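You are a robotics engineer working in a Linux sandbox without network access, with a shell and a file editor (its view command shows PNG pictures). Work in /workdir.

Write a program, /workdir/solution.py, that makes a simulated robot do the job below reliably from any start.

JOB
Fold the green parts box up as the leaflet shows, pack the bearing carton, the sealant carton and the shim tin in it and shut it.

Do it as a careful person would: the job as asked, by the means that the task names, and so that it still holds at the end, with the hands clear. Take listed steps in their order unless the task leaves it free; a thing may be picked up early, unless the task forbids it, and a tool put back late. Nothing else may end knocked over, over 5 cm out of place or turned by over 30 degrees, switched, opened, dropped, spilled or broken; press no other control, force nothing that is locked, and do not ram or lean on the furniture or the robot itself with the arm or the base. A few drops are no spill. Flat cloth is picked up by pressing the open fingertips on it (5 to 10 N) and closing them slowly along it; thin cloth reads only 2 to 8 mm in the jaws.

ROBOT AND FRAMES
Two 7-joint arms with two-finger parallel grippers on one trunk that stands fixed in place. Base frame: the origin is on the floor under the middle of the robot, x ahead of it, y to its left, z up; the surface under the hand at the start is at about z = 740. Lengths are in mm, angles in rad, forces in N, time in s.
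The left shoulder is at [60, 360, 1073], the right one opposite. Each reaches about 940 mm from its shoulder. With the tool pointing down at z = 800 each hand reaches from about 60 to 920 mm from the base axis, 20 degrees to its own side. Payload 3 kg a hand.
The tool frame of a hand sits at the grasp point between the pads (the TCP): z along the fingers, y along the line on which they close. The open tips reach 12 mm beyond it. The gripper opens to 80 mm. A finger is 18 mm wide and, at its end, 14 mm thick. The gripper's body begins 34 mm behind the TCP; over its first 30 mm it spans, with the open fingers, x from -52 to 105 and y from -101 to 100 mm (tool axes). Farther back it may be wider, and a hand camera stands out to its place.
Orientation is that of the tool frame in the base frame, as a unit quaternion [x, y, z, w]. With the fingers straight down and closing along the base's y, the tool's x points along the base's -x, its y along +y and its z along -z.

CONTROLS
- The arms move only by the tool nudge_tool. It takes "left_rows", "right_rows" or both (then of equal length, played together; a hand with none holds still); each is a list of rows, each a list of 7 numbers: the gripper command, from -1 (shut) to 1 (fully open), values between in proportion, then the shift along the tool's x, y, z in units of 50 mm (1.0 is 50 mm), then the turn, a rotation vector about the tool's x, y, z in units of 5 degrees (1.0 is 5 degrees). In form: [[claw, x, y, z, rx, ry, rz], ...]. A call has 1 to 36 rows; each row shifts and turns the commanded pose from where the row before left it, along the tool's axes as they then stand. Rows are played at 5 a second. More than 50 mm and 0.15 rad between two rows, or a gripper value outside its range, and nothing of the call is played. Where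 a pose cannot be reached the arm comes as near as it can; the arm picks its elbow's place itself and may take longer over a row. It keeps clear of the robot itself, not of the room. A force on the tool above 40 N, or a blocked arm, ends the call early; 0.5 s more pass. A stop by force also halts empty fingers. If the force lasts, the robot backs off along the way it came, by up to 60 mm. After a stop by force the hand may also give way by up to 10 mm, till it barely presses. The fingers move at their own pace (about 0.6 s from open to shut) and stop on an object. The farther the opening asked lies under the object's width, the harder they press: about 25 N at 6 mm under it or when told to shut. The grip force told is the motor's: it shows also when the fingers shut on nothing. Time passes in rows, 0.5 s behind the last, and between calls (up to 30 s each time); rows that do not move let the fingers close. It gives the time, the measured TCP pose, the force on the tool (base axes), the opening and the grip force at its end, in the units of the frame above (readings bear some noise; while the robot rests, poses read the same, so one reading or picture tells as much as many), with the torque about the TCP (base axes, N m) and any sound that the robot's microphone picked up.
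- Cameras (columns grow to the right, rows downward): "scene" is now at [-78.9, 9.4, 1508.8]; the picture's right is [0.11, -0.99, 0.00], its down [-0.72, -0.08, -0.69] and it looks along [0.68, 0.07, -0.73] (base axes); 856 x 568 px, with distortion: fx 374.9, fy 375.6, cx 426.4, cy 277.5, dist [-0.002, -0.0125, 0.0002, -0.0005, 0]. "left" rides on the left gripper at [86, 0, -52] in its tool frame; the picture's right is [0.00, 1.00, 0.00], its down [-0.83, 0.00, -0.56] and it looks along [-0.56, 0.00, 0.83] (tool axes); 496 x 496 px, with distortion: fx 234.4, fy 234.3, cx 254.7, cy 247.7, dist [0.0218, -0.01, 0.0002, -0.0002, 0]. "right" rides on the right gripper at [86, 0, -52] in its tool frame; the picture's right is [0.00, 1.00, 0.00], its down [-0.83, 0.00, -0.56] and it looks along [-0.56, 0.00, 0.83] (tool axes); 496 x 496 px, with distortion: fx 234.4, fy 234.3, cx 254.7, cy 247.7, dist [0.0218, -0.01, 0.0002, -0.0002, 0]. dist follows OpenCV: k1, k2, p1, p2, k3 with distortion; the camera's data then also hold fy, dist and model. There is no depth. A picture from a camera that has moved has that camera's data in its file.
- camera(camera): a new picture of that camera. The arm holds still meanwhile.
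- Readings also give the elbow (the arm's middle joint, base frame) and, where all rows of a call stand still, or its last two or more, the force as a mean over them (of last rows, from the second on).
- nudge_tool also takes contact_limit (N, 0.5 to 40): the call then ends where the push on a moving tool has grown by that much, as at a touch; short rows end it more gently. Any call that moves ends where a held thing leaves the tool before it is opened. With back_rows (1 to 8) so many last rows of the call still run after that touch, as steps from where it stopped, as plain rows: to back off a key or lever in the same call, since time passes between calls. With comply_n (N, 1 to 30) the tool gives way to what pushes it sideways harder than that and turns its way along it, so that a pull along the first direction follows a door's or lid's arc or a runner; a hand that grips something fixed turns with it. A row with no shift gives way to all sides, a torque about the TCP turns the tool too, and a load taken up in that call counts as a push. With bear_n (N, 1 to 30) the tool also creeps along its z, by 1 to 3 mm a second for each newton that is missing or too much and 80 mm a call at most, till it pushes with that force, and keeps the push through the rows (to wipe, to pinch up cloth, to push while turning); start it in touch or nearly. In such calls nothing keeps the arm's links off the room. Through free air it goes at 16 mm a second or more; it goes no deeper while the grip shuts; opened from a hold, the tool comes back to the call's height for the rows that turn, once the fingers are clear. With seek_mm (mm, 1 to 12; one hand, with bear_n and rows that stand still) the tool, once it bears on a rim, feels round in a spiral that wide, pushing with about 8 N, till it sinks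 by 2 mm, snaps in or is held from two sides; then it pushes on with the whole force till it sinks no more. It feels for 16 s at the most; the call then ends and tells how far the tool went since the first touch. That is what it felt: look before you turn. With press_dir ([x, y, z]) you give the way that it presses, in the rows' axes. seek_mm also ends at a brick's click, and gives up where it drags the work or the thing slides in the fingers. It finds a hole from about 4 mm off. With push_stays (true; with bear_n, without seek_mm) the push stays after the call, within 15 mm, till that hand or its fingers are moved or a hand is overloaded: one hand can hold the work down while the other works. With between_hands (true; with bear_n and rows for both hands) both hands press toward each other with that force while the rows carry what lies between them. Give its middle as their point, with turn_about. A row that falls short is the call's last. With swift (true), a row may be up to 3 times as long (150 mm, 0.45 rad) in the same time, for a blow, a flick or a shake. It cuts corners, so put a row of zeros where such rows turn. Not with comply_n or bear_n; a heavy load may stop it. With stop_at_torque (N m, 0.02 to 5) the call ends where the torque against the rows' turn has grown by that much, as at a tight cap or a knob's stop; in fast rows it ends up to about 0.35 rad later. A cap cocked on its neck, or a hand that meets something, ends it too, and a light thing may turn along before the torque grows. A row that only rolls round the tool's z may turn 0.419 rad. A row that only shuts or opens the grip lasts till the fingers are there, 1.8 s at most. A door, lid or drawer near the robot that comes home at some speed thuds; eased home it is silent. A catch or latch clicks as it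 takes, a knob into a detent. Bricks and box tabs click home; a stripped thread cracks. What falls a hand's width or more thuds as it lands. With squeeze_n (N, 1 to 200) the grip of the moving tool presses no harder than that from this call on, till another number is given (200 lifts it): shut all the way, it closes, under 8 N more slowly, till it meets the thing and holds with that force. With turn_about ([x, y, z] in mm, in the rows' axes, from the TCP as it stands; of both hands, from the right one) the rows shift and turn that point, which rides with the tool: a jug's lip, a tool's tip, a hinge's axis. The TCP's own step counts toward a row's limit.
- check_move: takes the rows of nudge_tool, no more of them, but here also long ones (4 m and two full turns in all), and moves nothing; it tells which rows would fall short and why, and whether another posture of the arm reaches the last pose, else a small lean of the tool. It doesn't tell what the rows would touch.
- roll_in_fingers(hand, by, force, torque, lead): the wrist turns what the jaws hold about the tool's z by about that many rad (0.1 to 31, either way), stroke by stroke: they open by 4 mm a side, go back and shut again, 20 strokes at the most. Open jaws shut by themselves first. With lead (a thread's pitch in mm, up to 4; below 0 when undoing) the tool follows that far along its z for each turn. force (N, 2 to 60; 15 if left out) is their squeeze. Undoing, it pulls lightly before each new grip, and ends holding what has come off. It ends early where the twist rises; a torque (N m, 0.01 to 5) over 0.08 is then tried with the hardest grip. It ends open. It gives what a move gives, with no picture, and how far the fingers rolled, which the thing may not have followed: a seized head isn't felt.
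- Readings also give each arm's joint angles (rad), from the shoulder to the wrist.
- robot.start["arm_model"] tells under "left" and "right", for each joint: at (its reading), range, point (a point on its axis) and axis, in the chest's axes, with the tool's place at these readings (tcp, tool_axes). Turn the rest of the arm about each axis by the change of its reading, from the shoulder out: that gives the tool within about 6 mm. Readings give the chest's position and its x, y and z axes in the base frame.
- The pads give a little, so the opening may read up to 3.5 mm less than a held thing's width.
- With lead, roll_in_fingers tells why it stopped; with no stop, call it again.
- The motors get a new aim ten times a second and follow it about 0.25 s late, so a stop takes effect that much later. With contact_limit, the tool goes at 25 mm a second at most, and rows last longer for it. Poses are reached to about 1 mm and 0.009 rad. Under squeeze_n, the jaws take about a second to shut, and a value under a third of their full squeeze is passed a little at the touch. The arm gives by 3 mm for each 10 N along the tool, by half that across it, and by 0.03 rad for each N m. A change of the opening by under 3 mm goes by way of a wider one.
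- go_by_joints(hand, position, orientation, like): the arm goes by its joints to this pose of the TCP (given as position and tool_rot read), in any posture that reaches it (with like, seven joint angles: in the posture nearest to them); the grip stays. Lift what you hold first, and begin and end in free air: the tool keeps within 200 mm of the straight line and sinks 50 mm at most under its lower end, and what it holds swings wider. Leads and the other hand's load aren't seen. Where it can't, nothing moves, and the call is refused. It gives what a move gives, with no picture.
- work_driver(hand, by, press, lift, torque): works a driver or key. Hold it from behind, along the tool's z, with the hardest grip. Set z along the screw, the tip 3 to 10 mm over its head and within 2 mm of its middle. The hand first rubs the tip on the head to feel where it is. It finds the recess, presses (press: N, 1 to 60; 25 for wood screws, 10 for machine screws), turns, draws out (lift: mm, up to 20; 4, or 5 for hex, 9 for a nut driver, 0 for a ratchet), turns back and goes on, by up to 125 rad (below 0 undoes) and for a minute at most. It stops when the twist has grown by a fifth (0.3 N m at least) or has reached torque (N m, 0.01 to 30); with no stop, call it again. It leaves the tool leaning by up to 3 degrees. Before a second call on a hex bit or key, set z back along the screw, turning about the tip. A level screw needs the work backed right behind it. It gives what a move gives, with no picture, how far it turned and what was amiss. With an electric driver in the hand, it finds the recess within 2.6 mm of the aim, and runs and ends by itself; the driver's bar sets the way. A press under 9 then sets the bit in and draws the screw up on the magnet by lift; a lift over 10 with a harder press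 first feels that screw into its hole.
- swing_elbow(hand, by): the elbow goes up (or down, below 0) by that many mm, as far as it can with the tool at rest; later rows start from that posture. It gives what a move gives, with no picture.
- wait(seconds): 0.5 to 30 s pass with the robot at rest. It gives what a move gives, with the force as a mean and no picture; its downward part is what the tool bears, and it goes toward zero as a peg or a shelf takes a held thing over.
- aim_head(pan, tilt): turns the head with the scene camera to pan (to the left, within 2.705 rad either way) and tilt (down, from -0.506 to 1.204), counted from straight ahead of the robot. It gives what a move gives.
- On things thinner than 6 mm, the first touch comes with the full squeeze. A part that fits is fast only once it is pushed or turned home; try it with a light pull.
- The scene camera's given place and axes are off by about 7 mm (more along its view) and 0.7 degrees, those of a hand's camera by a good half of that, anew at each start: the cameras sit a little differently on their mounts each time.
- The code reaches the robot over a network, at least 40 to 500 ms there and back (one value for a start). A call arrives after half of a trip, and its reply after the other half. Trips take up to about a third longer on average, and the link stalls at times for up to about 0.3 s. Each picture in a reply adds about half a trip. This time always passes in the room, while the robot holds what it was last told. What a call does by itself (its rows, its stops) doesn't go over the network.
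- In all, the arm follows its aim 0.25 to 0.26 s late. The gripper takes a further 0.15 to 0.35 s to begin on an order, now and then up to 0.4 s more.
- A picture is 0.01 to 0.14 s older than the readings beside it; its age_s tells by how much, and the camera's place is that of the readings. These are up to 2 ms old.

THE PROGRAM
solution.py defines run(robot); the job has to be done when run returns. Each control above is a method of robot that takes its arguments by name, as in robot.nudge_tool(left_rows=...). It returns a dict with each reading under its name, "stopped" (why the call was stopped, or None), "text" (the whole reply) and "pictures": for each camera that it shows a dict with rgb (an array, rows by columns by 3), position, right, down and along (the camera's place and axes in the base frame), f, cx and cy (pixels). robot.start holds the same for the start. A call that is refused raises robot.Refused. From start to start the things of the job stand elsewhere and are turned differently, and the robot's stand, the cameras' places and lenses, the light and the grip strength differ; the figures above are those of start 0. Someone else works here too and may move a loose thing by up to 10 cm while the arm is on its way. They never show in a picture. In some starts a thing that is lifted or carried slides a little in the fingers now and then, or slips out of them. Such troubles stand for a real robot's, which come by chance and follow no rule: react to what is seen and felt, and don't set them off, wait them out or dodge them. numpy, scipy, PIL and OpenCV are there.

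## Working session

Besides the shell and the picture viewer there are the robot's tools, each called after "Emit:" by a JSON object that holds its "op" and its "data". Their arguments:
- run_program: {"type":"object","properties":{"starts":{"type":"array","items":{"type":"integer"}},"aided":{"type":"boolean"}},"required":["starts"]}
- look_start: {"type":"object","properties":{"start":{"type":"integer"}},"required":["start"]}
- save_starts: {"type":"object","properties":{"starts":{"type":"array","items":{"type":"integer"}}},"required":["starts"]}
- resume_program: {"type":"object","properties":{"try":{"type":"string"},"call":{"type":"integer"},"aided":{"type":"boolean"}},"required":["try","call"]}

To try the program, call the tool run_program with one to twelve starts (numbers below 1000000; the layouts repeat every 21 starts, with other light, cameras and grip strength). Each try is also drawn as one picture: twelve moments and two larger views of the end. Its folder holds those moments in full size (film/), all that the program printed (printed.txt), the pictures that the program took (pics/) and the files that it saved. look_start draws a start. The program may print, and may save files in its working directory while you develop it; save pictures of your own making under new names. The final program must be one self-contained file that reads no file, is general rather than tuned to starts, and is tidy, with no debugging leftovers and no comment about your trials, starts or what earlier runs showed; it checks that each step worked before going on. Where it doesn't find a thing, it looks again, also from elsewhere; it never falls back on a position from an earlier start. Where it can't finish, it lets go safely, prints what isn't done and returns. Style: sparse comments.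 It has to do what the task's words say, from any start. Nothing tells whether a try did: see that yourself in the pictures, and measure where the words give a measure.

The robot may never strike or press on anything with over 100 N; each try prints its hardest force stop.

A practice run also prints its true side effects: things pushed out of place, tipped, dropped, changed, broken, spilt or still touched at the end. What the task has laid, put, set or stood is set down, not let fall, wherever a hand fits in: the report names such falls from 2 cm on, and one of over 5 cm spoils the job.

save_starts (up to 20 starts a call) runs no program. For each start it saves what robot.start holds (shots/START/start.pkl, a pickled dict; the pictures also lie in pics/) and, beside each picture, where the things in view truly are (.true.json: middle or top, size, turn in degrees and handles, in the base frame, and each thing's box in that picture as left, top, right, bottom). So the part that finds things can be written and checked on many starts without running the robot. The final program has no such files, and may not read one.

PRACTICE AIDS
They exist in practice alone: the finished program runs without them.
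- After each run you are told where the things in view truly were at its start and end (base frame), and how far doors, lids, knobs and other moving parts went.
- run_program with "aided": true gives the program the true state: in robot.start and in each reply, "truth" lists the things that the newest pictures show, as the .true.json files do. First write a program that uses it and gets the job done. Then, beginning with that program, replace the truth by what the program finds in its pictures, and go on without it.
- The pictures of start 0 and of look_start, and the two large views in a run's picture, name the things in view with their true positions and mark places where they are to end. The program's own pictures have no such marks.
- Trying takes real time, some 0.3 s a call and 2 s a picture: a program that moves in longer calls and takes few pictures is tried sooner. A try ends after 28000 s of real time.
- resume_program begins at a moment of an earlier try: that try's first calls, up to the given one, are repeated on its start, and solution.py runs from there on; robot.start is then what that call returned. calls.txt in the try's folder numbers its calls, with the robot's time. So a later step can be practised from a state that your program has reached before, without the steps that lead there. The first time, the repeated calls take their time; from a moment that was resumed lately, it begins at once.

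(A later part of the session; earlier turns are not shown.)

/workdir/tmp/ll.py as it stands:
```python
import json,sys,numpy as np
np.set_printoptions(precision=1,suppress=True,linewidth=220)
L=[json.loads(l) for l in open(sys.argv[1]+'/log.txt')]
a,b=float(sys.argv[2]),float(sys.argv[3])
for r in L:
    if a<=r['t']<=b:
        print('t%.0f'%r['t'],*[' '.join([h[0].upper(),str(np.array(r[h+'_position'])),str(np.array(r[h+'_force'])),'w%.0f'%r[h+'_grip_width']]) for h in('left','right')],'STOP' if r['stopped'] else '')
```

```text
  brought True [627.1 -67.6 763.5]
t1021 L19 q0.85 [655.7 -31.    0.7] err [ 1.7 -1.  -0.3] WT=80/76
  in [-0.3  3.   4.9] [-0.2 -4.6 -0.3] 655 -31 741 1.0  LF=99.3 BW=86.8 L=82.9 RLW=87.4
  shut [1.2 0.9 4.1] [-0. -0. -0.] 655 -32 741 1.0  BW=87.5 L=90.4 RLW=87.9 LLW=87.9 LF=88.9
t1080 L20 q0.88 [655.3 -33.7   0.6] err [ 1.3 -1.7 -0.4] WT=80/76 BW=90/88 L=87/90 LBE=86/90
The box is folded, packed and shut.

start 2: the program ran to its end; ended at 990 s after 356 calls; force stops 0; side effects: none; picture: runs/054_start2/film.png
truly, at the start (base frame, mm): green parts box middle [682.0, 163.0, 741.0], turned 4.0 degrees; bearing carton middle [619.0, -213.0, 749.0], turned -179.0 degrees; green parts box inside top [682.0, 165.0, 743.0], turned 4.0 degrees; sealant carton middle [574.0, -72.0, 750.0], turned 82.0 degrees; shim tin middle [826.0, -283.0, 749.0], turned -15.0 degrees; green parts box left back ear middle [555.0, 277.0, 741.0], turned to 0.0 degrees (shut 90.0, open 0.0); green parts box left side middle [564.0, 154.0, 741.0], turned to 0.0 degrees (shut 90.0, open 0.0); green parts box left lid wing middle [556.0, 399.0, 741.0], turned to 0.0 degrees (shut 90.0, open 0.0); green parts box back wall middle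 [673.0, 286.0, 741.0], turned to -0.0 degrees (shut 90.0, open 0.0); green parts box inner wall middle [696.0, -19.0, 741.0], turned to -0.0 degrees (shut 90.0, open 0.0); green parts box left front ear middle [573.0, 32.0, 741.0], turned to -0.0 degrees (shut 90.0, open 0.0); green parts box lid middle [664.0, 404.0, 741.0], turned to 0.0 degrees (shut 90.0, open 0.0); selector rail middle [576.0, -625.0, 759.0], turned -90.0 degrees; green parts box wall top middle [693.0, 10.0, 741.0], turned to -0.0 degrees (shut 90.0, open 0.0); selector rail middle [620.0, -625.0, 759.0], turned -90.0 degrees; selector rail middle [664.0, -625.0, 759.0], turned -90.0 degrees
truly, at the end (base frame, mm): green parts box middle [646.0, -35.0, 741.0], turned -1.0 degrees; green parts box wall top middle [644.0, -129.0, 795.0], turned to 77.2 degrees (shut 90.0, open 0.0); green parts box left lid wing middle [558.0, -31.0, 775.0], turned to 88.5 degrees (shut 90.0, open 0.0); green parts box left side middle [554.0, -34.0, 768.0], turned to 89.2 degrees (shut 90.0, open 0.0); green parts box lid flap middle [645.0, -120.0, 776.0], turned to 88.2 degrees (shut 90.0, open 0.0); green parts box left back ear middle [584.0, 59.0, 768.0], turned to 89.7 degrees (shut 90.0, open 0.0); green parts box lid middle [646.0, -28.0, 796.0], turned to 91.3 degrees (shut 90.0, open 0.0); green parts box inner wall middle [645.0, -125.0, 770.0], turned to 101.8 degrees (shut 90.0, open 0.0); green parts box front wall middle [644.0, -132.0, 768.0], turned to 89.6 degrees (shut 90.0, open 0.0); green parts box back wall middle [647.0, 63.0, 768.0], turned to 87.5 degrees (shut 90.0, open 0.0); green parts box right side middle [737.0, -36.0, 768.0], turned to 89.2 degrees (shut 90.0, open 0.0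)
truly, parts that move: green parts box left back ear turns from 90 (shut) to 0 (open) degrees: 0 at the start, -31.3 to 142.5 on the way, 89.7 at the end; green parts box left side turns from 90 (shut) to 0 (open) degrees: 0 at the start, 0 to 147.6 on the way, 89.2 at the end; green parts box left lid wing turns from 90 (shut) to 0 (open) degrees: 0 at the start, 0 to 149.8 on the way, 88.5 at the end; green parts box back wall turns from 90 (shut) to 0 (open) degrees: -0 at the start, -1.2 to 90.5 on the way, 87.5 at the end; green parts box inner wall turns from 90 (shut) to 0 (open) degrees: -0 at the start, -0.6 to 120.7 on the way, 101.8 at the end; green parts box left front ear turns from 90 (shut) to 0 (open) degrees: -0 at the start, -29.9 to 143.2 on the way, 89.6 at the end; green parts box lid turns from 90 (shut) to 0 (open) degrees: 0 at the start, -0.7 to 91.3 on the way, 91.3 at the end; green parts box wall top turns from 90 (shut) to 0 (open) degrees: -0 at the start, -0.7 to 82.2 on the way, 77.2 at the end
t18 L1 q0.97 [682.4 164.    4.1] err [0.4 1.  0.1] 
  mounts [1.02, -2.52, 2.09, 0.26, 0.16, -0.23] [0.81, -1.01, 5.35, -0.14, -0.41, -0.01]
  unseen sealant carton 0.00 [574.0, -72.0, 750.0]
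t52 take seal right [574.9 -72.  760.5] lean [-0. -0.] 31.4
  brought True [ 696.  -234.   760.5]
t80 L2 q0.98 [682.2 163.8   4.2] err [0.2 0.8 0.2] 
t99 L3 q0.97 [636.2 129.5  -2.7] err [0.2 0.5 0.3] 
t166 L4 q0.96 [638.1 127.9   0.7] err [ 0.1  0.9 -0.3] LS=87/87
t234 L5 q0.94 [635.5 128.9   2.2] err [0.5 0.9 0.2] RS=87/87
t294 L6 q0.92 [633.7 128.5   2.7] err [ 0.7  0.5 -0.3] LBE=80/82 RBE=82/84
t362 L7 q0.91 [634.9 129.6   3. ] err [ 0.9  0.6 -0. ] LFE=82/83 RFE=83/83
t415 L8 q0.90 [635.4 130.2   2.9] err [ 0.4  1.2 -0.1] FW=38/38
  lean 13 z764.8 w9.1 0  lean 25 z764.0 w9.2 0  ! t472 heard: click, click
  lean 32 z762.6 w9.7 2t490 L9 q0.88 [635.  130.4   2.8] err [ 0.   0.4 -0.2] IW=100/98
t518 L10 q0.87 [640.3 -34.3  -3. ] err [ 0.3  0.7 -0. ] 
t587 L11 q0.85 [658.3 -36.9   0.8] err [ 0.3  1.1 -0.2] LLW=89/89
t614 L12 q0.86 [640.1 -34.1  -3.3] err [ 1.1  0.9 -0.3] 
t682 L13 q0.86 [646.5 -33.8  -0.9] err [0.5 1.2 0.1] RLW=89/89
t742 L14 q0.86 [645.5 -35.7  -0.8] err [0.5 0.3 0.2] LF=64/64
t797 L15 q0.83 [646.  -34.   -0.9] err [-0.   0.   0.1] BW=34/34 L=-0/-1 LF=44/44
t837 take seal right [ 698.2 -232.3  760.5] lean [-0. -0.] 31.2
  brought True [686.  -34.6 763.5]
t869 take bear right [ 619.6 -211.5  760.5] lean [-0. -0.] 51.6
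  brought True [617.4  -3.5 763.5]
t900 take shim right [ 827.6 -282.   760.5] lean [-0. -0.] 52.2
  brought True [616.4 -69.5 763.5]
t926 L16 q0.84 [646.  -33.9  -0.9] err [-0.   0.1  0.1] 
  in [0.4 1.7 6.7] [-0.4 -3.  -1.3] 646 -35 741 -1.0  LF=99.5 BW=86.6 L=81.4 RLW=88.6
  shut [-0.1  1.3  2.7] [0.1 0.  0. ] 646 -35 741 -1.0  BW=87.6 L=91.3 RLW=88.6 LLW=88.5 LF=88.3
t989 L17 q0.90 [645.5 -34.8  -0.9] err [-0.5  0.2  0.1] BW=89/88 L=88/91
The box is folded, packed and shut.

start 4: the program ran to its end; ended at 960 s after 385 calls; force stops 0; side effects: none; picture: runs/054_start4/film.png
truly, at the start (base frame, mm): green parts box middle [718.0, 161.0, 741.0], turned -8.0 degrees; bearing carton middle [707.0, -130.0, 749.0], turned 48.0 degrees; green parts box inside top [718.0, 162.0, 743.0], turned -8.0 degrees; sealant carton middle [818.0, -137.0, 750.0], turned 145.0 degrees; shim tin middle [815.0, -269.0, 749.0], turned 160.0 degrees; green parts box left back ear middle [617.0, 298.0, 741.0], turned to 0.0 degrees (shut 90.0, open 0.0); green parts box left side middle [600.0, 176.0, 741.0], turned to 0.0 degrees (shut 90.0, open 0.0); green parts box back wall middle [734.0, 283.0, 741.0], turned to -0.0 degrees (shut 90.0, open 0.0); green parts box left lid wing middle [643.0, 417.0, 741.0], turned to 0.0 degrees (shut 90.0, open 0.0); green parts box left front ear middle [584.0, 55.0, 741.0], turned to -0.0 degrees (shut 90.0, open 0.0); green parts box lid middle [749.0, 400.0, 741.0], turned to 0.0 degrees (shut 90.0, open 0.0); green parts box front wall middle [701.0, 38.0, 741.0], turned to -0.0 degrees (shut 90.0, open 0.0); selector rail middle [626.0, -575.0, 759.0], turned -90.0 degrees; selector rail middle [670.0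, -575.0, 759.0], turned -90.0 degrees; green parts box inner wall middle [693.0, -20.0, 741.0], turned to -0.0 degrees (shut 90.0, open 0.0); green parts box right back ear middle [851.0, 266.0, 741.0], turned to 0.0 degrees (shut 90.0, open 0.0)
truly, at the end (base frame, mm): green parts box wall top middle [652.0, -128.0, 795.0], turned to 79.1 degrees (shut 90.0, open 0.0); green parts box left lid wing middle [563.0, -32.0, 772.0], turned to 88.0 degrees (shut 90.0, open 0.0); green parts box left side middle [559.0, -36.0, 768.0], turned to 89.4 degrees (shut 90.0, open 0.0); green parts box left back ear middle [588.0, 58.0, 768.0], turned to 89.5 degrees (shut 90.0, open 0.0); green parts box inner wall middle [652.0, -125.0, 770.0], turned to 100.0 degrees (shut 90.0, open 0.0); green parts box lid flap middle [652.0, -120.0, 770.0], turned to 86.6 degrees (shut 90.0, open 0.0); green parts box front wall middle [653.0, -132.0, 768.0], turned to 89.6 degrees (shut 90.0, open 0.0); green parts box lid middle [651.0, -28.0, 793.0], turned to 93.2 degrees (shut 90.0, open 0.0); green parts box back wall middle [650.0, 63.0, 768.0], turned to 87.7 degrees (shut 90.0, open 0.0); green parts box right side middle [743.0, -34.0, 768.0], turned to 89.4 degrees (shut 90.0, open 0.0)
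truly, parts that move: green parts box left back ear turns from 90 (shut) to 0 (open) degrees: 0 at the start, -30.2 to 146.9 on the way, 89.5 at the end; green parts box left side turns from 90 (shut) to 0 (open) degrees: 0 at the start, 0 to 147.4 on the way, 89.4 at the end; green parts box back wall turns from 90 (shut) to 0 (open) degrees: -0 at the start, -1.5 to 90.5 on the way, 87.7 at the end; green parts box left lid wing turns from 90 (shut) to 0 (open) degrees: 0 at the start, 0 to 145.8 on the way, 88 at the end; green parts box left front ear turns from 90 (shut) to 0 (open) degrees: -0 at the start, -29 to 143.6 on the way, 89.6 at the end; green parts box lid turns from 90 (shut) to 0 (open) degrees: 0 at the start, -0.7 to 93.2 on the way, 93.2 at the end; green parts box front wall turns from 90 (shut) to 0 (open) degrees: -0 at the start, -0 to 91.4 on the way, 89.6 at the end; green parts box inner wall turns from 90 (shut) to 0 (open) degrees: -0 at the start, -0.1 to 121.4 on the way, 100 at the end
t15 L1 q0.97 [716.9 160.5  -7.5] err [-1.1 -0.5  0.5] 
  mounts [-3.05, -2.23, 2.75, -0.36, -0.08, -0.17] [1.78, 1.88, 4.47, 0.04, 0.25, 0.41]
  off sealant carton [-6.1 -0.2 -0.2]
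t43 take bear right [ 706.7 -128.8  760.5] lean [-0. -0.] 51.5
  brought True [ 696.  -246.   760.5]
  off sealant carton [-5.8 -0.3 -0.1]
t75 take seal right [ 817.9 -137.5  760.5] lean [-0. -0.] 31.6
  brought True [ 612.  -234.   760.5]
  unseen sealant carton 0.69 [612.0, -234.0, 750.0]
t105 L2 q0.98 [717.1 160.5  -7.5] err [-0.9 -0.5  0.5] 
t123 L3 q0.98 [637.  130.4  -2.8] err [-0.  -0.6  0.2] 
t185 L4 q0.96 [638.1 129.1   0.8] err [-0.9  0.1 -0.2] LS=87/87
t249 L5 q0.91 [634.1 130.    3.1] err [-0.9 -0.   0.1] RS=86/86
t304 L6 q0.95 [635.6 129.9   2.7] err [-0.4 -0.1 -0.3] LBE=86/85 RBE=84/83
t366 L7 q0.91 [635.2 129.9   2.6] err [-0.8 -0.1  0.6] LFE=82/83 RFE=83/83
t414 L8 q0.92 [635.5 130.5   2.5] err [-0.5 -0.5  0.5] FW=37/38
  lean 15 z764.7 w9.0 0  lean 25 z764.2 w9.0 0  ! t470 heard: click, click
  lean 31 z762.7 w9.5 2  lean 35 z762.6 w9.4 2t492 L9 q0.93 [635.4 130.5   2.5] err [-0.6 -0.5  0.5] IW=100/97
t519 L10 q0.86 [640.5 -35.3  -3. ] err [-0.5 -0.3 -0. ] 
t582 L11 q0.84 [659.9 -39.1   1.1] err [-0.1 -0.1  0.1] LLW=86/86
t604 L12 q0.88 [639.7 -34.6  -2.6] err [-0.3 -0.6  0.4] 
t666 L13 q0.83 [650.9 -32.1   1.1] err [-0.1 -0.1  0.1] RLW=89/88
t722 L14 q0.84 [649.4 -34.2   1. ] err [-0.6 -0.2 -0. ] LF=66/65
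t775 L15 q0.88 [650.2 -33.7   0.8] err [-0.8 -0.7 -0.2] BW=34/34 L=-0/-1 LF=45/45
  unseen sealant carton 0.65 [612.0, -234.0, 750.0]
  unseen sealant carton 0.59 [612.0, -234.0, 750.0]
  off sealant carton [-4.1  1.2 -0.1]
t816 take seal right [ 611.5 -234.   760.5] lean [-0. -0.] 31.4
  brought True [690.2 -33.2 763.5]
t846 take bear right [ 696.2 -246.3  760.5] lean [-0. -0.] 51.7
  brought True [620.7  -4.2 763.5]
  unseen bearing carton 0.00 [621.0, -4.0, 752.0]
t877 take shim right [ 815.1 -268.   760.5] lean [-0. -0.] 52.0
  brought True [621.7 -70.2 763.5]
t899 L16 q0.88 [650.5 -33.7   0.9] err [-0.5 -0.7 -0.1] 
  in [-0.3  4.1  6.8] [-0.7 -4.3 -1.5] 651 -34 741 1.0  LF=97.6 BW=86.8 L=83.0 RLW=88.3
  shut [0.2 1.1 3.2] [ 0.  0. -0.] 651 -35 741 1.0  BW=87.7 L=93.2 LLW=88.0 RLW=88.3
t959 L17 q0.92 [650.6 -35.8   0.8] err [-0.4 -0.8 -0.2] BW=86/88 L=94/93
The box is folded, packed and shut.

start 5: the program ran to its end; ended at 1089 s after 392 calls; force stops 0; side effects: none; picture: runs/054_start5/film.png
truly, at the start (base frame, mm): green parts box middle [704.0, 273.0, 741.0], turned 19.0 degrees; bearing carton middle [578.0, 50.0, 749.0], turned -155.0 degrees; green parts box inside top [704.0, 274.0, 743.0], turned 19.0 degrees; sealant carton middle [726.0, -88.0, 750.0], turned 59.0 degrees; shim tin middle [903.0, -90.0, 749.0], turned -134.0 degrees; green parts box left back ear middle [552.0, 350.0, 741.0], turned to 0.0 degrees (shut 90.0, open 0.0); green parts box left lid wing middle [522.0, 468.0, 741.0], turned to 0.0 degrees (shut 90.0, open 0.0); green parts box back wall middle [664.0, 389.0, 741.0], turned to -0.0 degrees (shut 90.0, open 0.0); green parts box left side middle [593.0, 234.0, 741.0], turned to 0.0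 degrees (shut 90.0, open 0.0); green parts box lid middle [625.0, 500.0, 741.0], turned to 0.0 degrees (shut 90.0, open 0.0); green parts box left front ear middle [633.0, 118.0, 741.0], turned to -0.0 degrees (shut 90.0, open 0.0); green parts box right back ear middle [775.0, 427.0, 741.0], turned to 0.0 degrees (shut 90.0, open 0.0); green parts box lid flap middle [588.0, 608.0, 741.0], turned to 0.0 degrees (shut 90.0, open 0.0); green parts box inner wall middle [764.0, 100.0, 741.0], turned to -0.0 degrees (shut 90.0, open 0.0); green parts box right lid wing middle [726.0, 539.0, 741.0], turned to 0.0 degrees (shut 90.0, open 0.0); green parts box right side middle [816.0, 311.0, 741.0], turned to 0.0 degrees (shut 90.0, open 0.0)
truly, at the end (base frame, mm): green parts box middle [644.0, -38.0, 741.0], turned -1.0 degrees; green parts box wall top middle [643.0, -131.0, 795.0], turned to 80.1 degrees (shut 90.0, open 0.0); green parts box left lid wing middle [557.0, -33.0, 774.0], turned to 88.8 degrees (shut 90.0, open 0.0); green parts box left side middle [552.0, -36.0, 768.0], turned to 89.3 degrees (shut 90.0, open 0.0); green parts box left back ear middle [583.0, 57.0, 768.0], turned to 89.4 degrees (shut 90.0, open 0.0); green parts box lid flap middle [643.0, -123.0, 773.0], turned to 87.5 degrees (shut 90.0, open 0.0); green parts box inner wall middle [643.0, -128.0, 770.0], turned to 99.0 degrees (shut 90.0, open 0.0); green parts box front wall middle [643.0, -135.0, 768.0], turned to 89.6 degrees (shut 90.0, open 0.0); green parts box lid middle [644.0, -31.0, 795.0], turned to 92.2 degrees (shut 90.0, open 0.0); green parts box back wall middle [646.0, 60.0, 768.0], turned to 87.6 degrees (shut 90.0, open 0.0); green parts box right side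 middle [736.0, -39.0, 768.0], turned to 89.3 degrees (shut 90.0, open 0.0)
truly, parts that move: green parts box left back ear turns from 90 (shut) to 0 (open) degrees: 0 at the start, -29.5 to 145.8 on the way, 89.4 at the end; green parts box left lid wing turns from 90 (shut) to 0 (open) degrees: 0 at the start, 0 to 150.5 on the way, 88.8 at the end; green parts box back wall turns from 90 (shut) to 0 (open) degrees: -0 at the start, -1.7 to 90.5 on the way, 87.6 at the end; green parts box left side turns from 90 (shut) to 0 (open) degrees: 0 at the start, 0 to 147.2 on the way, 89.3 at the end; green parts box lid turns from 90 (shut) to 0 (open) degrees: 0 at the start, -0.7 to 92.2 on the way, 92.2 at the end; green parts box left front ear turns from 90 (shut) to 0 (open) degrees: -0 at the start, -28.7 to 143.7 on the way, 89.6 at the end; green parts box right back ear turns from 90 (shut) to 0 (open) degrees: 0 at the start, -28 to 143.6 on the way, 89.5 at the end; green parts box lid flap turns from 90 (shut) to 0 (open) degrees: 0 at the start, 0 to 112.1 on the way, 87.5 at the end
t17 L1 q0.98 [704.8 272.4  18.9] err [ 0.8 -0.6 -0.1] 
  mounts [-2.46, -3.1, 0.46, 0.08, 0.48, 0.16] [2.16, 0.64, -4.34, 0.09, 0.22, -0.23]
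t52 take bear right [625.1  31.7 760.5] lean [-0. -0.] 51.8
  brought True [ 696.  -246.   760.5]
t85 take seal right [725.3 -87.8 760.5] lean [-0. -0.] 31.7
  brought True [ 612.  -234.   760.5]
t123 take shim right [896.8 -92.  759.4] lean [-33.8  -9.1] 52.3
  brought True [ 786.2 -247.6  759.4]
t155 L2 q0.97 [704.8 272.5  18.9] err [ 0.8 -0.5 -0.1] 
t177 L3 q0.98 [640.2 130.2  -2. ] err [0.2 0.2 0. ] 
t243 L4 q0.94 [640.7 129.    1.3] err [ 0.7 -0.  -0.7] LS=87/87
t311 L5 q0.89 [636.9 129.7   2.8] err [-0.1  0.7 -0.2] RS=87/87
t371 L6 q0.91 [639.7 129.2   2.2] err [ 0.7  0.2 -0.8] LBE=83/84 RBE=81/83
t438 L7 q0.88 [640.  129.7   2.3] err [-0.   0.7 -0.7] LFE=81/83 RFE=83/84
t494 L8 q0.89 [640.8 129.5   2.2] err [ 0.8  0.5 -0.8] FW=36/37
  lean 15 z764.5 w9.4 0  lean 26 z764.0 w9.5 0  ! t552 heard: click, click
  lean 30 z762.7 w9.5 2  lean 35 z762.5 w9.5 2t575 L9 q0.92 [639.7 129.1   2.3] err [ 0.7  0.1 -0.7] IW=100/95
t606 L10 q0.87 [639.5 -34.8  -3.4] err [ 0.5  0.2 -0.4] 
t674 L11 q0.86 [658.1 -38.5   0.4] err [ 1.1  0.5 -0.6] LLW=89/89
t698 L12 q0.87 [639.8 -36.2  -3.1] err [ 0.8 -0.2 -0.1] 
t764 L13 q0.82 [645.2 -35.3  -1.1] err [ 0.2 -0.3 -0.1] RLW=90/89
t824 L14 q0.81 [643.8 -36.6  -1. ] err [0.8 0.4 0. ] LF=65/64
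t878 L15 q0.73 [644.2 -36.6  -1.1] err [ 0.2 -0.6 -0.1] BW=33/33 L=-0/-1 LF=44/44
t929 take seal right [ 611.4 -231.8  760.5] lean [-0. -0.] 31.4
  brought True [684.2 -37.4 763.5]
t964 take bear right [ 696.1 -245.7  760.5] lean [-0. -0.] 51.5
  brought True [615.7  -6.1 763.5]
t995 take shim right [ 791.9 -245.7  760.5] lean [-0. -0.] 52.2
  brought True [614.5 -72.1 763.5]
t1021 L16 q0.70 [644.6 -36.5  -1. ] err [ 0.6 -0.5  0. ] 
  in [0.1 2.7 4.5] [ 0.1 -4.2 -0.3] 644 -37 741 -1.0  LF=98.7 BW=86.8 L=83.0 RLW=89.1
  shut [0.8 0.3 2.7] [-0.1  0.  -0. ] 644 -38 741 -1.0  BW=87.6 L=92.2 RLW=89.1 LLW=88.8
t1088 L17 q0.75 [644.  -39.1  -1.3] err [-0.  -1.1 -0.3] BW=88/88 L=88/92 LBE=85/89
The box is folded, packed and shut.

start 6: the program ran to its end; ended at 1026 s after 430 calls; force stops 0; side effects: none; picture: runs/054_start6/film.png
truly, at the start (base frame, mm): green parts box middle [707.0, 368.0, 741.0], turned 6.0 degrees; bearing carton middle [634.0, 63.0, 749.0], turned -98.0 degrees; green parts box inside top [707.0, 369.0, 743.0], turned 6.0 degrees; sealant carton middle [850.0, 75.0, 750.0], turned 167.0 degrees; shim tin middle [755.0, -35.0, 749.0], turned 65.0 degrees; green parts box left side middle [590.0, 355.0, 741.0], turned to 0.0 degrees (shut 90.0, open 0.0); green parts box left front ear middle [603.0, 233.0, 741.0], turned to -0.0 degrees (shut 90.0, open 0.0); green parts box left back ear middle [576.0, 477.0, 741.0], turned to 0.0 degrees (shut 90.0, open 0.0); selector rail middle [626.0, -425.0, 759.0], turned -90.0 degrees; selector rail middle [670.0, -425.0, 759.0], turned -90.0 degrees; selector rail middle [714.0, -425.0, 759.0], turned -90.0 degrees; green parts box front wall middle [721.0, 245.0,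 741.0], turned to -0.0 degrees (shut 90.0, open 0.0); green parts box wall top middle [724.0, 215.0, 741.0], turned to -0.0 degrees (shut 90.0, open 0.0); green parts box back wall middle [694.0, 490.0, 741.0], turned to -0.0 degrees (shut 90.0, open 0.0); green parts box inner wall middle [727.0, 186.0, 741.0], turned to -0.0 degrees (shut 90.0, open 0.0); green parts box left lid wing middle [573.0, 599.0, 741.0], turned to 0.0 degrees (shut 90.0, open 0.0)
truly, at the end (base frame, mm): green parts box wall top middle [636.0, -131.0, 795.0], turned to 75.1 degrees (shut 90.0, open 0.0); green parts box left lid wing middle [554.0, -29.0, 773.0], turned to 89.7 degrees (shut 90.0, open 0.0); green parts box left side middle [549.0, -33.0, 768.0], turned to 89.4 degrees (shut 90.0, open 0.0); green parts box left back ear middle [583.0, 59.0, 768.0], turned to 89.5 degrees (shut 90.0, open 0.0); green parts box inner wall middle [636.0, -127.0, 770.0], turned to 103.9 degrees (shut 90.0, open 0.0); green parts box lid flap middle [636.0, -122.0, 770.0], turned to 86.8 degrees (shut 90.0, open 0.0); green parts box front wall middle [636.0, -134.0, 768.0], turned to 89.7 degrees (shut 90.0, open 0.0); green parts box lid middle [641.0, -30.0, 793.0], turned to 93.0 degrees (shut 90.0, open 0.0); green parts box back wall middle [646.0, 60.0, 768.0], turned to 87.6 degrees (shut 90.0, open 0.0); green parts box right lid wing middle [728.0, -38.0, 773.0], turned to 88.2 degrees (shut 90.0, open 0.0); green parts box right side middle [732.0, -42.0, 768.0], turned to 89.4 degrees (shut 90.0, open 0.0); selector rail middle [626.0, -425.0, 759.0], turned -90.0 degrees; selector rail middle [670.0, -425.0, 759.0], turned -90.0 degrees; selector rail middle [714.0, -425.0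, 759.0], turned -90.0 degrees
truly, parts that move: green parts box left side turns from 90 (shut) to 0 (open) degrees: 0 at the start, 0 to 147.6 on the way, 89.4 at the end; green parts box left front ear turns from 90 (shut) to 0 (open) degrees: -0 at the start, -29.9 to 144.4 on the way, 89.6 at the end; green parts box left back ear turns from 90 (shut) to 0 (open) degrees: 0 at the start, -31.1 to 146.3 on the way, 89.5 at the end; green parts box front wall turns from 90 (shut) to 0 (open) degrees: -0 at the start, -0 to 91.2 on the way, 89.7 at the end; green parts box wall top turns from 90 (shut) to 0 (open) degrees: -0 at the start, -0.5 to 80.2 on the way, 75.1 at the end; green parts box back wall turns from 90 (shut) to 0 (open) degrees: -0 at the start, -1.4 to 90.5 on the way, 87.6 at the end; green parts box inner wall turns from 90 (shut) to 0 (open) degrees: -0 at the start, -0.1 to 122.9 on the way, 103.9 at the end; green parts box left lid wing turns from 90 (shut) to 0 (open) degrees: 0 at the start, -0.3 to 152.4 on the way, 89.7 at the end
een sealant carton 0.65 [850.0, 75.0, 750.0]
  unseen sealant carton 0.51 [850.0, 75.0, 750.0]
  off sealant carton [-1.1 -4.8 -0.6]
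t99 take seal right [807.3  85.2 762.7] lean [-40.1   4.5] 31.8
  brought True [ 780.  -190.5  762.7]
  unseen sealant carton 0.71 [780.0, -236.0, 750.0]
  unseen sealant carton 0.63 [780.0, -236.0, 750.0]
  unseen sealant carton 0.65 [780.0, -236.0, 750.0]
  off sealant carton [-5.7  1.2 -0.3]
t143 take shim right [754.7 -34.1 760.5] lean [-0. -0.] 52.1
  brought True [ 840.  -246.   760.5]
  unseen sealant carton 0.69 [778.0, -236.0, 750.0]
  off sealant carton [-3.5 16.3 -0.7]
t172 L2 q0.99 [706.9 367.1   6.2] err [-0.1 -0.9  0.2] 
t193 L3 q0.98 [636.  130.1  -2.7] err [ 0.   0.1 -0.7] 
t252 L4 q0.96 [638.1 128.7   0.9] err [ 0.1  0.7 -0.1] LS=87/87
t313 L5 q0.93 [634.4 129.1   2.7] err [-0.6  0.1 -0.3] RS=86/86
t367 L6 q0.95 [636.2 128.7   2.5] err [ 0.2 -0.3 -0.5] LBE=85/84 RBE=84/84
t427 L7 q0.92 [636.9 129.    2.6] err [-0.1  0.  -0.4] LFE=82/83 RFE=81/81
t474 L8 q0.93 [637.5 128.4   2.5] err [ 0.5 -0.6 -0.5] FW=34/34 WT=17/22 IW=15/9
  lean 16 z764.9 w9.1 0  lean 24 z764.6 w9.1 0  lean 31 z763.7 w9.5 0  ! t531 heard: click, click
t544 L9 q0.95 [637.9 126.    2.4] err [-0.1 -0.  -0.6] IW=100/100
t572 L10 q0.90 [640.8 -35.7  -3.3] err [-0.2 -0.7 -0.3] 
t633 L11 q0.92 [657.3 -38.9   0.4] err [ 0.3  0.1 -0.6] LLW=90/90
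t693 L12 q0.91 [667.3 -36.7   3.8] err [ 0.3 -0.7 -0.2] RLW=89/88
t718 L13 q0.90 [641.6 -35.2  -3.1] err [ 0.6 -0.2 -0.1] WT=80/75
t771 L14 q0.91 [640.4 -36.1  -3.3] err [ 0.4 -0.1 -0.3] WT=80/75 LF=67/66
t817 L15 q0.83 [641.2 -36.5  -3.1] err [-0.8 -0.5 -0.1] WT=80/75 BW=33/32 L=0/2 LF=45/45
  off sealant carton [-8.9 16.5 -5.8]
t844 take seal right None 79.8
t861 take seal right [ 778.  -280.1  760.5] lean [-0. -0.] 31.4
  brought True [ 612.  -277.5  760.5]
t889 take seal right [ 610.3 -233.1  760.5] lean [-0. -0.] 31.5
  brought True [681.2 -38.6 763.5]
t917 take bear right [ 697.  -243.7  760.5] lean [-0. -0.] 51.5
  brought True [613.9  -4.9 763.5]
t946 take shim right [ 837.8 -244.8  760.5] lean [-0. -0.] 52.0
  brought True [610.3 -70.8 763.5]
t968 L16 q0.86 [641.3 -36.6  -3.1] err [-0.7 -0.6 -0.1] WT=80/75
  in [-0.6  2.7  5.4] [ 0.8 -3.1 -1.3] 641 -37 741 -3.0  LF=92.9 BW=86.8 L=83.2 LLW=89.7
  shut [ 0.3 -1.   2.4] [ 0. -0. -0.] 641 -37 741 -3.0  BW=87.6 L=93.0 LLW=89.7 RLW=88.2
t1026 L17 q0.89 [640.4 -39.4  -3.1] err [-0.6 -2.4 -0.1] WT=80/75 BW=86/88 L=95/93
The box is folded, packed and shut.

start 7: the program ran to its end; ended at 977 s after 405 calls; force stops 0; side effects: none; picture: runs/054_start7/film.png
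truly, at the start (base frame, mm): green parts box middle [677.0, 252.0, 741.0], turned -18.0 degrees; bearing carton middle [627.0, 6.0, 749.0], turned -129.0 degrees; green parts box inside top [677.0, 253.0, 743.0], turned -18.0 degrees; sealant carton middle [759.0, -120.0, 750.0], turned 41.0 degrees; shim tin middle [715.0, 4.0, 749.0], turned 60.0 degrees; green parts box left side middle [564.0, 289.0, 741.0], turned to 0.0 degrees (shut 90.0, open 0.0); green parts box left front ear middle [526.0, 173.0, 741.0], turned to -0.0 degrees (shut 90.0, open 0.0); green parts box left back ear middle [603.0, 405.0, 741.0], turned to 0.0 degrees (shut 90.0, open 0.0); green parts box front wall middle [638.0, 135.0, 741.0], turned to -0.0 degrees (shut 90.0, open 0.0); green parts box back wall middle [715.0, 369.0, 741.0], turned to -0.0 degrees (shut 90.0, open 0.0); green parts box wall top middle [628.0, 106.0, 741.0], turned to -0.0 degrees (shut 90.0, open 0.0); green parts box inner wall middle [619.0, 79.0, 741.0], turned to -0.0 degrees (shut 90.0, open 0.0); green parts box right side middle [789.0, 215.0, 741.0], turned to 0.0 degrees (shut 90.0, open 0.0); green parts box left lid wing middle [651.0, 518.0, 741.0], turned to 0.0 degrees (shut 90.0, open 0.0); green parts box right front ear middle [750.0, 98.0, 741.0], turned to -0.0 degrees (shut 90.0, open 0.0); green parts box right back ear middle [827.0, 331.0, 741.0], turned to 0.0 degrees (shut 90.0, open 0.0)
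truly, at the end (base frame, mm): green parts box wall top middle [636.0, -130.0, 795.0], turned to 77.8 degrees (shut 90.0, open 0.0); green parts box left lid wing middle [553.0, -28.0, 771.0], turned to 88.0 degrees (shut 90.0, open 0.0); green parts box left side middle [549.0, -32.0, 768.0], turned to 89.5 degrees (shut 90.0, open 0.0); green parts box left back ear middle [583.0, 60.0, 768.0], turned to 89.8 degrees (shut 90.0, open 0.0); green parts box inner wall middle [636.0, -126.0, 770.0], turned to 101.3 degrees (shut 90.0, open 0.0); green parts box front wall middle [635.0, -133.0, 768.0], turned to 89.6 degrees (shut 90.0, open 0.0); green parts box lid flap middle [636.0, -122.0, 768.0], turned to 86.2 degrees (shut 90.0, open 0.0); green parts box lid middle [641.0, -30.0, 792.0], turned to 93.6 degrees (shut 90.0, open 0.0); green parts box back wall middle [645.0, 61.0, 768.0], turned to 87.7 degrees (shut 90.0, open 0.0); green parts box right side middle [732.0, -41.0, 768.0], turned to 89.5 degrees (shut 90.0, open 0.0); selector rail middle [576.0, -475.0, 759.0], turned -90.0 degrees; selector rail middle [620.0, -475.0, 759.0], turned -90.0 degrees
truly, parts that move: green parts box left side turns from 90 (shut) to 0 (open) degrees: 0 at the start, 0 to 147.6 on the way, 89.5 at the end; green parts box left front ear turns from 90 (shut) to 0 (open) degrees: -0 at the start, -30.3 to 143.4 on the way, 89.6 at the end; green parts box left back ear turns from 90 (shut) to 0 (open) degrees: 0 at the start, -30.9 to 146.8 on the way, 89.8 at the end; green parts box front wall turns from 90 (shut) to 0 (open) degrees: -0 at the start, -0.1 to 91.1 on the way, 89.6 at the end; green parts box back wall turns from 90 (shut) to 0 (open) degrees: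 -0 at the start, -1.5 to 90.5 on the way, 87.7 at the end; green parts box wall top turns from 90 (shut) to 0 (open) degrees: -0 at the start, -0.4 to 82.3 on the way, 77.8 at the end; green parts box inner wall turns from 90 (shut) to 0 (open) degrees: -0 at the start, -0.1 to 121.9 on the way, 101.3 at the end; green parts box right side turns from 90 (shut) to 0 (open) degrees: 0 at the start, 0 to 147.1 on the way, 89.5 at the end
t14 L1 q0.98 [676.7 251.1 -18.4] err [-0.3 -0.9 -0.4] 
  mounts [1.11, -4.02, -4.32, 0.02, -0.18, -0.11] [1.53, 1.3, -7.49, -0.16, 0.27, 0.36]
t42 take bear right [626.4   4.7 760.5] lean [-0. -0.] 51.7
  brought True [ 696.  -246.   760.5]
t72 take seal right None 55.4
t86 take seal right [ 694.9 -141.9  760.5] lean [-0. -0.] 31.4
  brought True [ 612.  -234.   760.5]
t113 take shim right [715.2   4.  760.5] lean [-0. -0.] 52.1
  brought True [ 792.  -246.   760.5]
t138 L2 q0.97 [676.9 250.8 -18.4] err [-0.1 -1.2 -0.4] 
t156 L3 q0.94 [637.4 129.3  -2.5] err [ 0.4 -0.7 -0.5] 
t219 L4 q0.95 [638.4 129.2   0.8] err [ 0.4 -0.8 -0.2] LS=87/87
t279 L5 q0.89 [634.2 130.3   2.6] err [ 0.2 -0.7 -0.4] RS=87/86
t334 L6 q0.88 [636.1 130.1   2.2] err [ 0.1 -0.9  0.2] LBE=84/84 RBE=85/86
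t396 L7 q0.87 [636.8 130.4   2.3] err [ 0.8 -0.6  0.3] LFE=83/83 RFE=84/84
t442 L8 q0.92 [637.  130.    2.2] err [-0.  -1.   0.2] FW=36/35 IW=12/7
  lean 17 z764.8 w9.0 0  lean 25 z764.5 w9.0 0  ! t493 heard: click, click
  lean 31 z762.7 w9.6 2  lean 35 z762.5 w9.6 2t513 L9 q0.89 [636.4 128.7   2.1] err [ 0.4 -1.3  0.1] IW=100/98
t538 L10 q0.90 [640.7 -37.5  -3. ] err [ 0.7 -0.5  0. ] 
t604 L11 q0.87 [656.8 -41.4   0.5] err [ 0.8 -1.4 -0.5] LLW=88/88
t664 L12 q0.87 [660.7 -41.4   2.5] err [-0.3 -1.4 -0.5] RLW=90/90
t686 L13 q0.91 [640.3 -36.   -3.2] err [ 0.3 -1.  -0.2] 
t738 L14 q0.92 [640.1 -36.6  -3.3] err [ 0.1 -0.6 -0.3] LF=66/65
t788 L15 q0.75 [639.9 -35.2  -2.8] err [-0.1 -0.2  0.2] BW=33/28 L=0/6 LF=46/42
t835 take seal right [ 612.6 -231.2  760.5] lean [-0. -0.] 31.0
  brought True [679.8 -37.1 763.5]
t865 take bear right [ 695.8 -245.6  760.5] lean [-0. -0.] 51.9
  brought True [612.4  -3.9 763.5]
t892 take shim right [ 792.  -244.   760.5] lean [-0. -0.] 52.4
  brought True [609.2 -69.8 763.5]
t914 L16 q0.78 [640.2 -35.   -2.8] err [ 0.2 -0.   0.2] BW=33/28 L=0/6
  in [-2.2  4.5  6.7] [ 0.5 -5.  -0.8] 641 -35 741 -3.0  LF=93.0 BW=86.9 L=84.3 RLW=89.5
  shut [1.2 1.6 3.7] [ 0. -0.  0.] 640 -37 741 -3.0  BW=87.8 L=93.4 RLW=89.5 LLW=88.0
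t976 L17 q0.88 [640.3 -40.1  -3.1] err [ 0.3 -3.1 -0.1] BW=85/88 L=97/94 LBE=86/90
The box is folded, packed and shut.

start 8: the program ran to its end; ended at 1042 s after 440 calls; force stops 0; side effects: none; picture: runs/054_start8/film.png
truly, at the start (base frame, mm): green parts box middle [662.0, 212.0, 741.0], turned 20.0 degrees; bearing carton middle [658.0, -197.0, 749.0], turned -42.0 degrees; green parts box inside top [661.0, 214.0, 743.0], turned 20.0 degrees; sealant carton middle [797.0, -155.0, 750.0], turned 109.0 degrees; shim tin middle [569.0, -96.0, 749.0], turned 148.0 degrees; green parts box left back ear middle [508.0, 286.0, 741.0], turned to 0.0 degrees (shut 90.0, open 0.0); green parts box left side middle [551.0, 171.0, 741.0], turned to 0.0 degrees (shut 90.0, open 0.0); green parts box inner wall middle [726.0, 41.0, 741.0], turned to -0.0 degrees (shut 90.0, open 0.0); green parts box left front ear middle [594.0, 56.0, 741.0], turned to -0.0 degrees (shut 90.0, open 0.0); green parts box back wall middle [619.0, 328.0, 741.0], turned to -0.0 degrees (shut 90.0, open 0.0); green parts box wall top middle [715.0, 69.0, 741.0], turned to -0.0 degrees (shut 90.0, open 0.0); green parts box left lid wing middle [475.0, 404.0, 741.0], turned to 0.0 degrees (shut 90.0, open 0.0); green parts box front wall middle [705.0, 97.0, 741.0], turned to -0.0 degrees (shut 90.0, open 0.0); green parts box lid middle [577.0, 438.0, 741.0], turned to -0.0 degrees (shut 90.0, open 0.0); selector rail middle [664.0, -525.0, 759.0], turned -90.0 degrees; selector rail middle [620.0, -525.0, 759.0], turned -90.0 degrees
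truly, at the end (base frame, mm): green parts box wall top middle [649.0, -130.0, 795.0], turned to 79.4 degrees (shut 90.0, open 0.0); green parts box left lid wing middle [561.0, -34.0, 773.0], turned to 88.0 degrees (shut 90.0, open 0.0); green parts box left side middle [557.0, -37.0, 768.0], turned to 89.3 degrees (shut 90.0, open 0.0); green parts box lid flap middle [649.0, -122.0, 772.0], turned to 87.3 degrees (shut 90.0, open 0.0); green parts box left back ear middle [586.0, 56.0, 768.0], turned to 89.7 degrees (shut 90.0, open 0.0); green parts box inner wall middle [649.0, -127.0, 770.0], turned to 99.7 degrees (shut 90.0, open 0.0); green parts box front wall middle [649.0, -134.0, 768.0], turned to 89.6 degrees (shut 90.0, open 0.0); green parts box lid middle [649.0, -30.0, 794.0], turned to 92.5 degrees (shut 90.0, open 0.0); green parts box back wall middle [648.0, 61.0, 768.0], turned to 87.6 degrees (shut 90.0, open 0.0); green parts box right side middle [740.0, -37.0, 768.0], turned to 89.3 degrees (shut 90.0, open 0.0)
truly, parts that move: green parts box left back ear turns from 90 (shut) to 0 (open) degrees: 0 at the start, -30.2 to 144.4 on the way, 89.7 at the end; green parts box left side turns from 90 (shut) to 0 (open) degrees: 0 at the start, 0 to 147.4 on the way, 89.3 at the end; green parts box inner wall turns from 90 (shut) to 0 (open) degrees: -0 at the start, -0.2 to 121.8 on the way, 99.7 at the end; green parts box left front ear turns from 90 (shut) to 0 (open) degrees: -0 at the start, -29.1 to 142.6 on the way, 89.6 at the end; green parts box back wall turns from 90 (shut) to 0 (open) degrees: -0 at the start, -1.3 to 90.5 on the way, 87.6 at the end; green parts box wall top turns from 90 (shut) to 0 (open) degrees: -0 at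 the start, -0.4 to 84.2 on the way, 79.4 at the end; green parts box left lid wing turns from 90 (shut) to 0 (open) degrees: 0 at the start, 0 to 149.4 on the way, 88 at the end; green parts box front wall turns from 90 (shut) to 0 (open) degrees: -0 at the start, -0 to 91.5 on the way, 89.6 at the end
t13 L1 q0.97 [661.6 212.3  20.6] err [-0.4  0.3  0.6] 
  mounts [1.66, 0.05, 5.5, -0.23, 0.2, -0.17] [-3.62, 2.32, -2.83, 0.02, -0.09, 0.06]
t41 take shim right [569.3 -95.2 760.5] lean [-0. -0.] 52.5
  brought True [ 756.  -258.   760.5]
t71 take seal right [ 796.9 -155.1  760.5] lean [-0. -0.] 31.3
  brought True [ 828.  -234.   760.5]
  off sealant carton [-4.6  2.4 -1. ]
t95 L2 q0.98 [661.6 212.4  20.6] err [-0.4  0.4  0.6] 
t114 L3 q0.98 [637.8 131.1  -2.6] err [-0.2  0.1  0.4] 
t177 L4 q0.96 [639.5 129.9   1.1] err [ 0.5 -0.1  0.1] LS=87/87
t241 L5 q0.92 [635.9 130.3   2.7] err [-0.1  0.3 -0.3] RS=86/86
t298 L6 q0.94 [636.2 130.8   3. ] err [ 0.2 -0.2 -0. ] LBE=83/83 RBE=82/84
t365 L7 q0.91 [636.1 131.2   2.7] err [ 0.1  0.2 -0.3] LFE=82/83 RFE=81/82
t413 L8 q0.91 [636.8 130.7   2.7] err [-0.2 -0.3 -0.3] FW=37/38
  lean 16 z764.8 w10.3 0  lean 27 z764.2 w10.6 0  lean 34 z763.7 w10.6 0  lean 32 z763.7 w10.5 0  lean 36 z763.7 w10.5 0  lean 34 z763.7 w10.5 0t496 L9 q0.91 [634.5 131.9   2.7] err [ 0.5 -0.1 -0.3] WT=55/40 IW=54/72 LFE=90/85 RFE=90/85
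  FIX top
  FIX inner
  lean 12 z764.4 w9.3 0  lean 26 z763.4 w9.5 0  ! t549 heard: click, click
  lean 32 z762.7 w9.6 2  lean 34 z762.6 w9.6 2t569 L10 q0.95 [634.3 131.7   2.9] err [ 0.3 -0.3 -0.1] IW=100/96
t595 L11 q0.94 [640.3 -34.9  -2.7] err [0.3 0.1 0.3] 
t655 L12 q0.91 [658.7 -38.3   1.1] err [ 0.7 -0.3  0.1] LLW=88/88
t676 L13 q0.92 [638.8 -35.1  -2.9] err [-0.2 -0.1  0.1] 
t735 L14 q0.91 [647.9 -33.5   0.1] err [-0.1 -0.5  0.1] RLW=90/90
t794 L15 q0.86 [648.  -34.9   0.1] err [-0.   0.1  0.1] LF=66/65
t841 L16 q0.87 [648.3 -34.6   0.3] err [0.3 0.4 0.3] BW=33/33 L=-0/-1 LF=45/45
t876 take seal right [ 827.6 -234.6  760.5] lean [-0. -0.] 31.3
  brought True [688.3 -34.4 763.5]
t907 take bear right [ 658.1 -196.3  761. ] lean [-3.3 -3.7] 51.8
  brought True [ 672. -246.  761.]
t936 take bear right [ 670.8 -243.5  760.5] lean [-0. -0.] 51.4
  brought True [619.2  -4.7 763.5]
t963 take shim right [ 754.3 -257.6  760.5] lean [-0. -0.] 52.3
  brought True [619.5 -70.7 763.5]
t984 L17 q0.85 [648.5 -34.4   0.3] err [0.5 0.6 0.3] 
  in [-1.6  6.1  5.9] [ 0.5 -3.9 -0.6] 649 -35 741 0.0  LF=98.6 BW=86.9 L=82.6 RLW=89.7
  shut [-0.   0.1  2.6] [-0.   0.1  0.1] 649 -37 741 0.0  BW=87.6 L=92.4 RLW=89.6 LLW=88.0
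t1042 L18 q0.90 [648.7 -38.8   0.2] err [-0.3 -1.8  0.2] BW=83/88 L=96/92 LBE=84/90
The box is folded, packed and shut.
```

```bash
cd /workdir && mkdir -p bak && cp -r src bak/src_054
head -12 runs/054_start1/printed.txt | cut -c1-200; python3 tmp/ll.py runs/054_start1 92 106 | cut -c1-200; python3 - <<'E'
import json
for l in open('/workdir/runs/054_start1/log.txt'):
    r=json.loads(l)
    if 92<r['t']<104: print(r['t'], r['left_joint angles'], r['right_joint angles'], r['text'][:150].replace('\n',' | '))
E
```

```text
t13 L1 q0.94 [653.5 103.7 -15.5] err [ 0.5 -0.3 -0.5] 
  mounts [1.01, 1.37, 1.25, 0.18, 0.23, 0.19] [0.73, -2.63, -12.0, 0.11, 0.58, 0.03]
t41 take shim right [ 680.7 -146.1  760.5] lean [-0. -0.] 52.2
  brought True [ 792.  -246.   760.5]
t69 take bear right [ 789.6 -126.6  760.5] lean [-0. -0.] 51.4
  brought True [ 720.  -210.   760.5]
t94 L2 q0.97 [653.3 104.7 -15.7] err [ 1.3  0.7 -0.7] 
  MISS [('place_blank', 741), ('achieve', 646), ('carry', 731), ('fly', 211)]
t107 L3 q0.96 [653.2 104.7 -15.7] err [ 1.2  0.7 -0.7] 
t123 L4 q0.96 [640.6 130.4  -2.7] err [ 0.6  0.4 -0.7] 
t181 L5 q0.95 [641.9 128.8   1. ] err [ 0.9 -0.2 -0. ] LS=87/87
t243 L6 q0.91 [638.3 128.9   2.5] err [ 1.3  0.9 -0.5] RS=87/86
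t94 L [715.6 330.4 958.8] [-0.4  0.3 -0.7] w80 R [620.9  -3.  962.1] [ 0.  -0.6  0.8] w79 
t97 L [802.3 476.8 769.8] [ 0.9 -0.3  1.9] w0 R [ 552.6 -104.6  766.9] [-0.1 -0.2  1.1] w0 
t100 L [800.7 471.5 761.3] [ 0.  -0.3 -0.2] w0 R [ 553.6 -102.3  768.6] [-0.5  0.1  0.7] w0 
t101 L [796.9 472.  869.4] [ 0.8 -0.1 -0.9] w0 R [ 553.7 -102.3  768.4] [ 0.2 -0.4 -1. ] w0 
t103 L [797.2 472.4 869.5] [-0.1  0.8  0.4] w0 R [ 551.9 -100.8  869.4] [0.3 0.5 0.4] w0 
t105 L [716.5 331.8 958.9] [0.1 0.2 0.3] w80 R [ 551.9 -100.9  869.4] [1.2 0.7 1. ] w0 
93.6 [-0.237, 0.464, 0.323, 1.749, -0.175, 0.965, -1.691] [0.072, 0.534, 0.579, 1.705, -0.339, 1.005, -0.525] t: 93.6 | left_position: [715.6, 330.4, 958.8] | left_tool_rot: [0.797, 0.604, -0.002, -0.003] | left_force: [-0.4, 0.3, -0.7] | left_ft_torque: [0.02, 0.04, 
97.2 [-0.394, 0.981, 0.269, 1.477, -0.19, 0.478, -1.96] [0.239, 0.581, 0.18, 2.19, -1.0, 0.297, 0.035] t: 97.2 | left_position: [802.3, 476.8, 769.8] | left_tool_rot: [0.792, 0.597, 0.08, 0.104] | left_force: [0.9, -0.3, 1.9] | left_ft_torque: [0.02, 0.07, 0.01
99.9 [-0.391, 0.993, 0.271, 1.478, -0.204, 0.469, -1.944] [0.246, 0.579, 0.178, 2.187, -0.995, 0.305, 0.035] t: 99.9 | left_position: [800.7, 471.5, 761.3] | left_tool_rot: [0.792, 0.597, 0.078, 0.103] | left_force: [0.0, -0.3, -0.2] | left_ft_torque: [-0.06, 0.01, 0
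101.1 [-0.438, 0.771, 0.325, 1.578, -0.176, 0.595, -1.943] [0.246, 0.579, 0.178, 2.187, -0.995, 0.305, 0.035] t: 101.1 | left_position: [796.9, 472.0, 869.4] | left_tool_rot: [0.792, 0.597, 0.078, 0.103] | left_force: [0.8, -0.1, -0.9] | left_ft_torque: [0.02, 0.0, 0.
103.0 [-0.44, 0.773, 0.325, 1.574, -0.176, 0.597, -1.944] [0.11, 0.328, 0.361, 2.286, -0.714, 0.443, -0.22] t: 103.0 | left_position: [797.2, 472.4, 869.5] | left_tool_rot: [0.792, 0.597, 0.078, 0.103] | left_force: [-0.1, 0.8, 0.4] | left_ft_torque: [-0.01, -0.02, 
```

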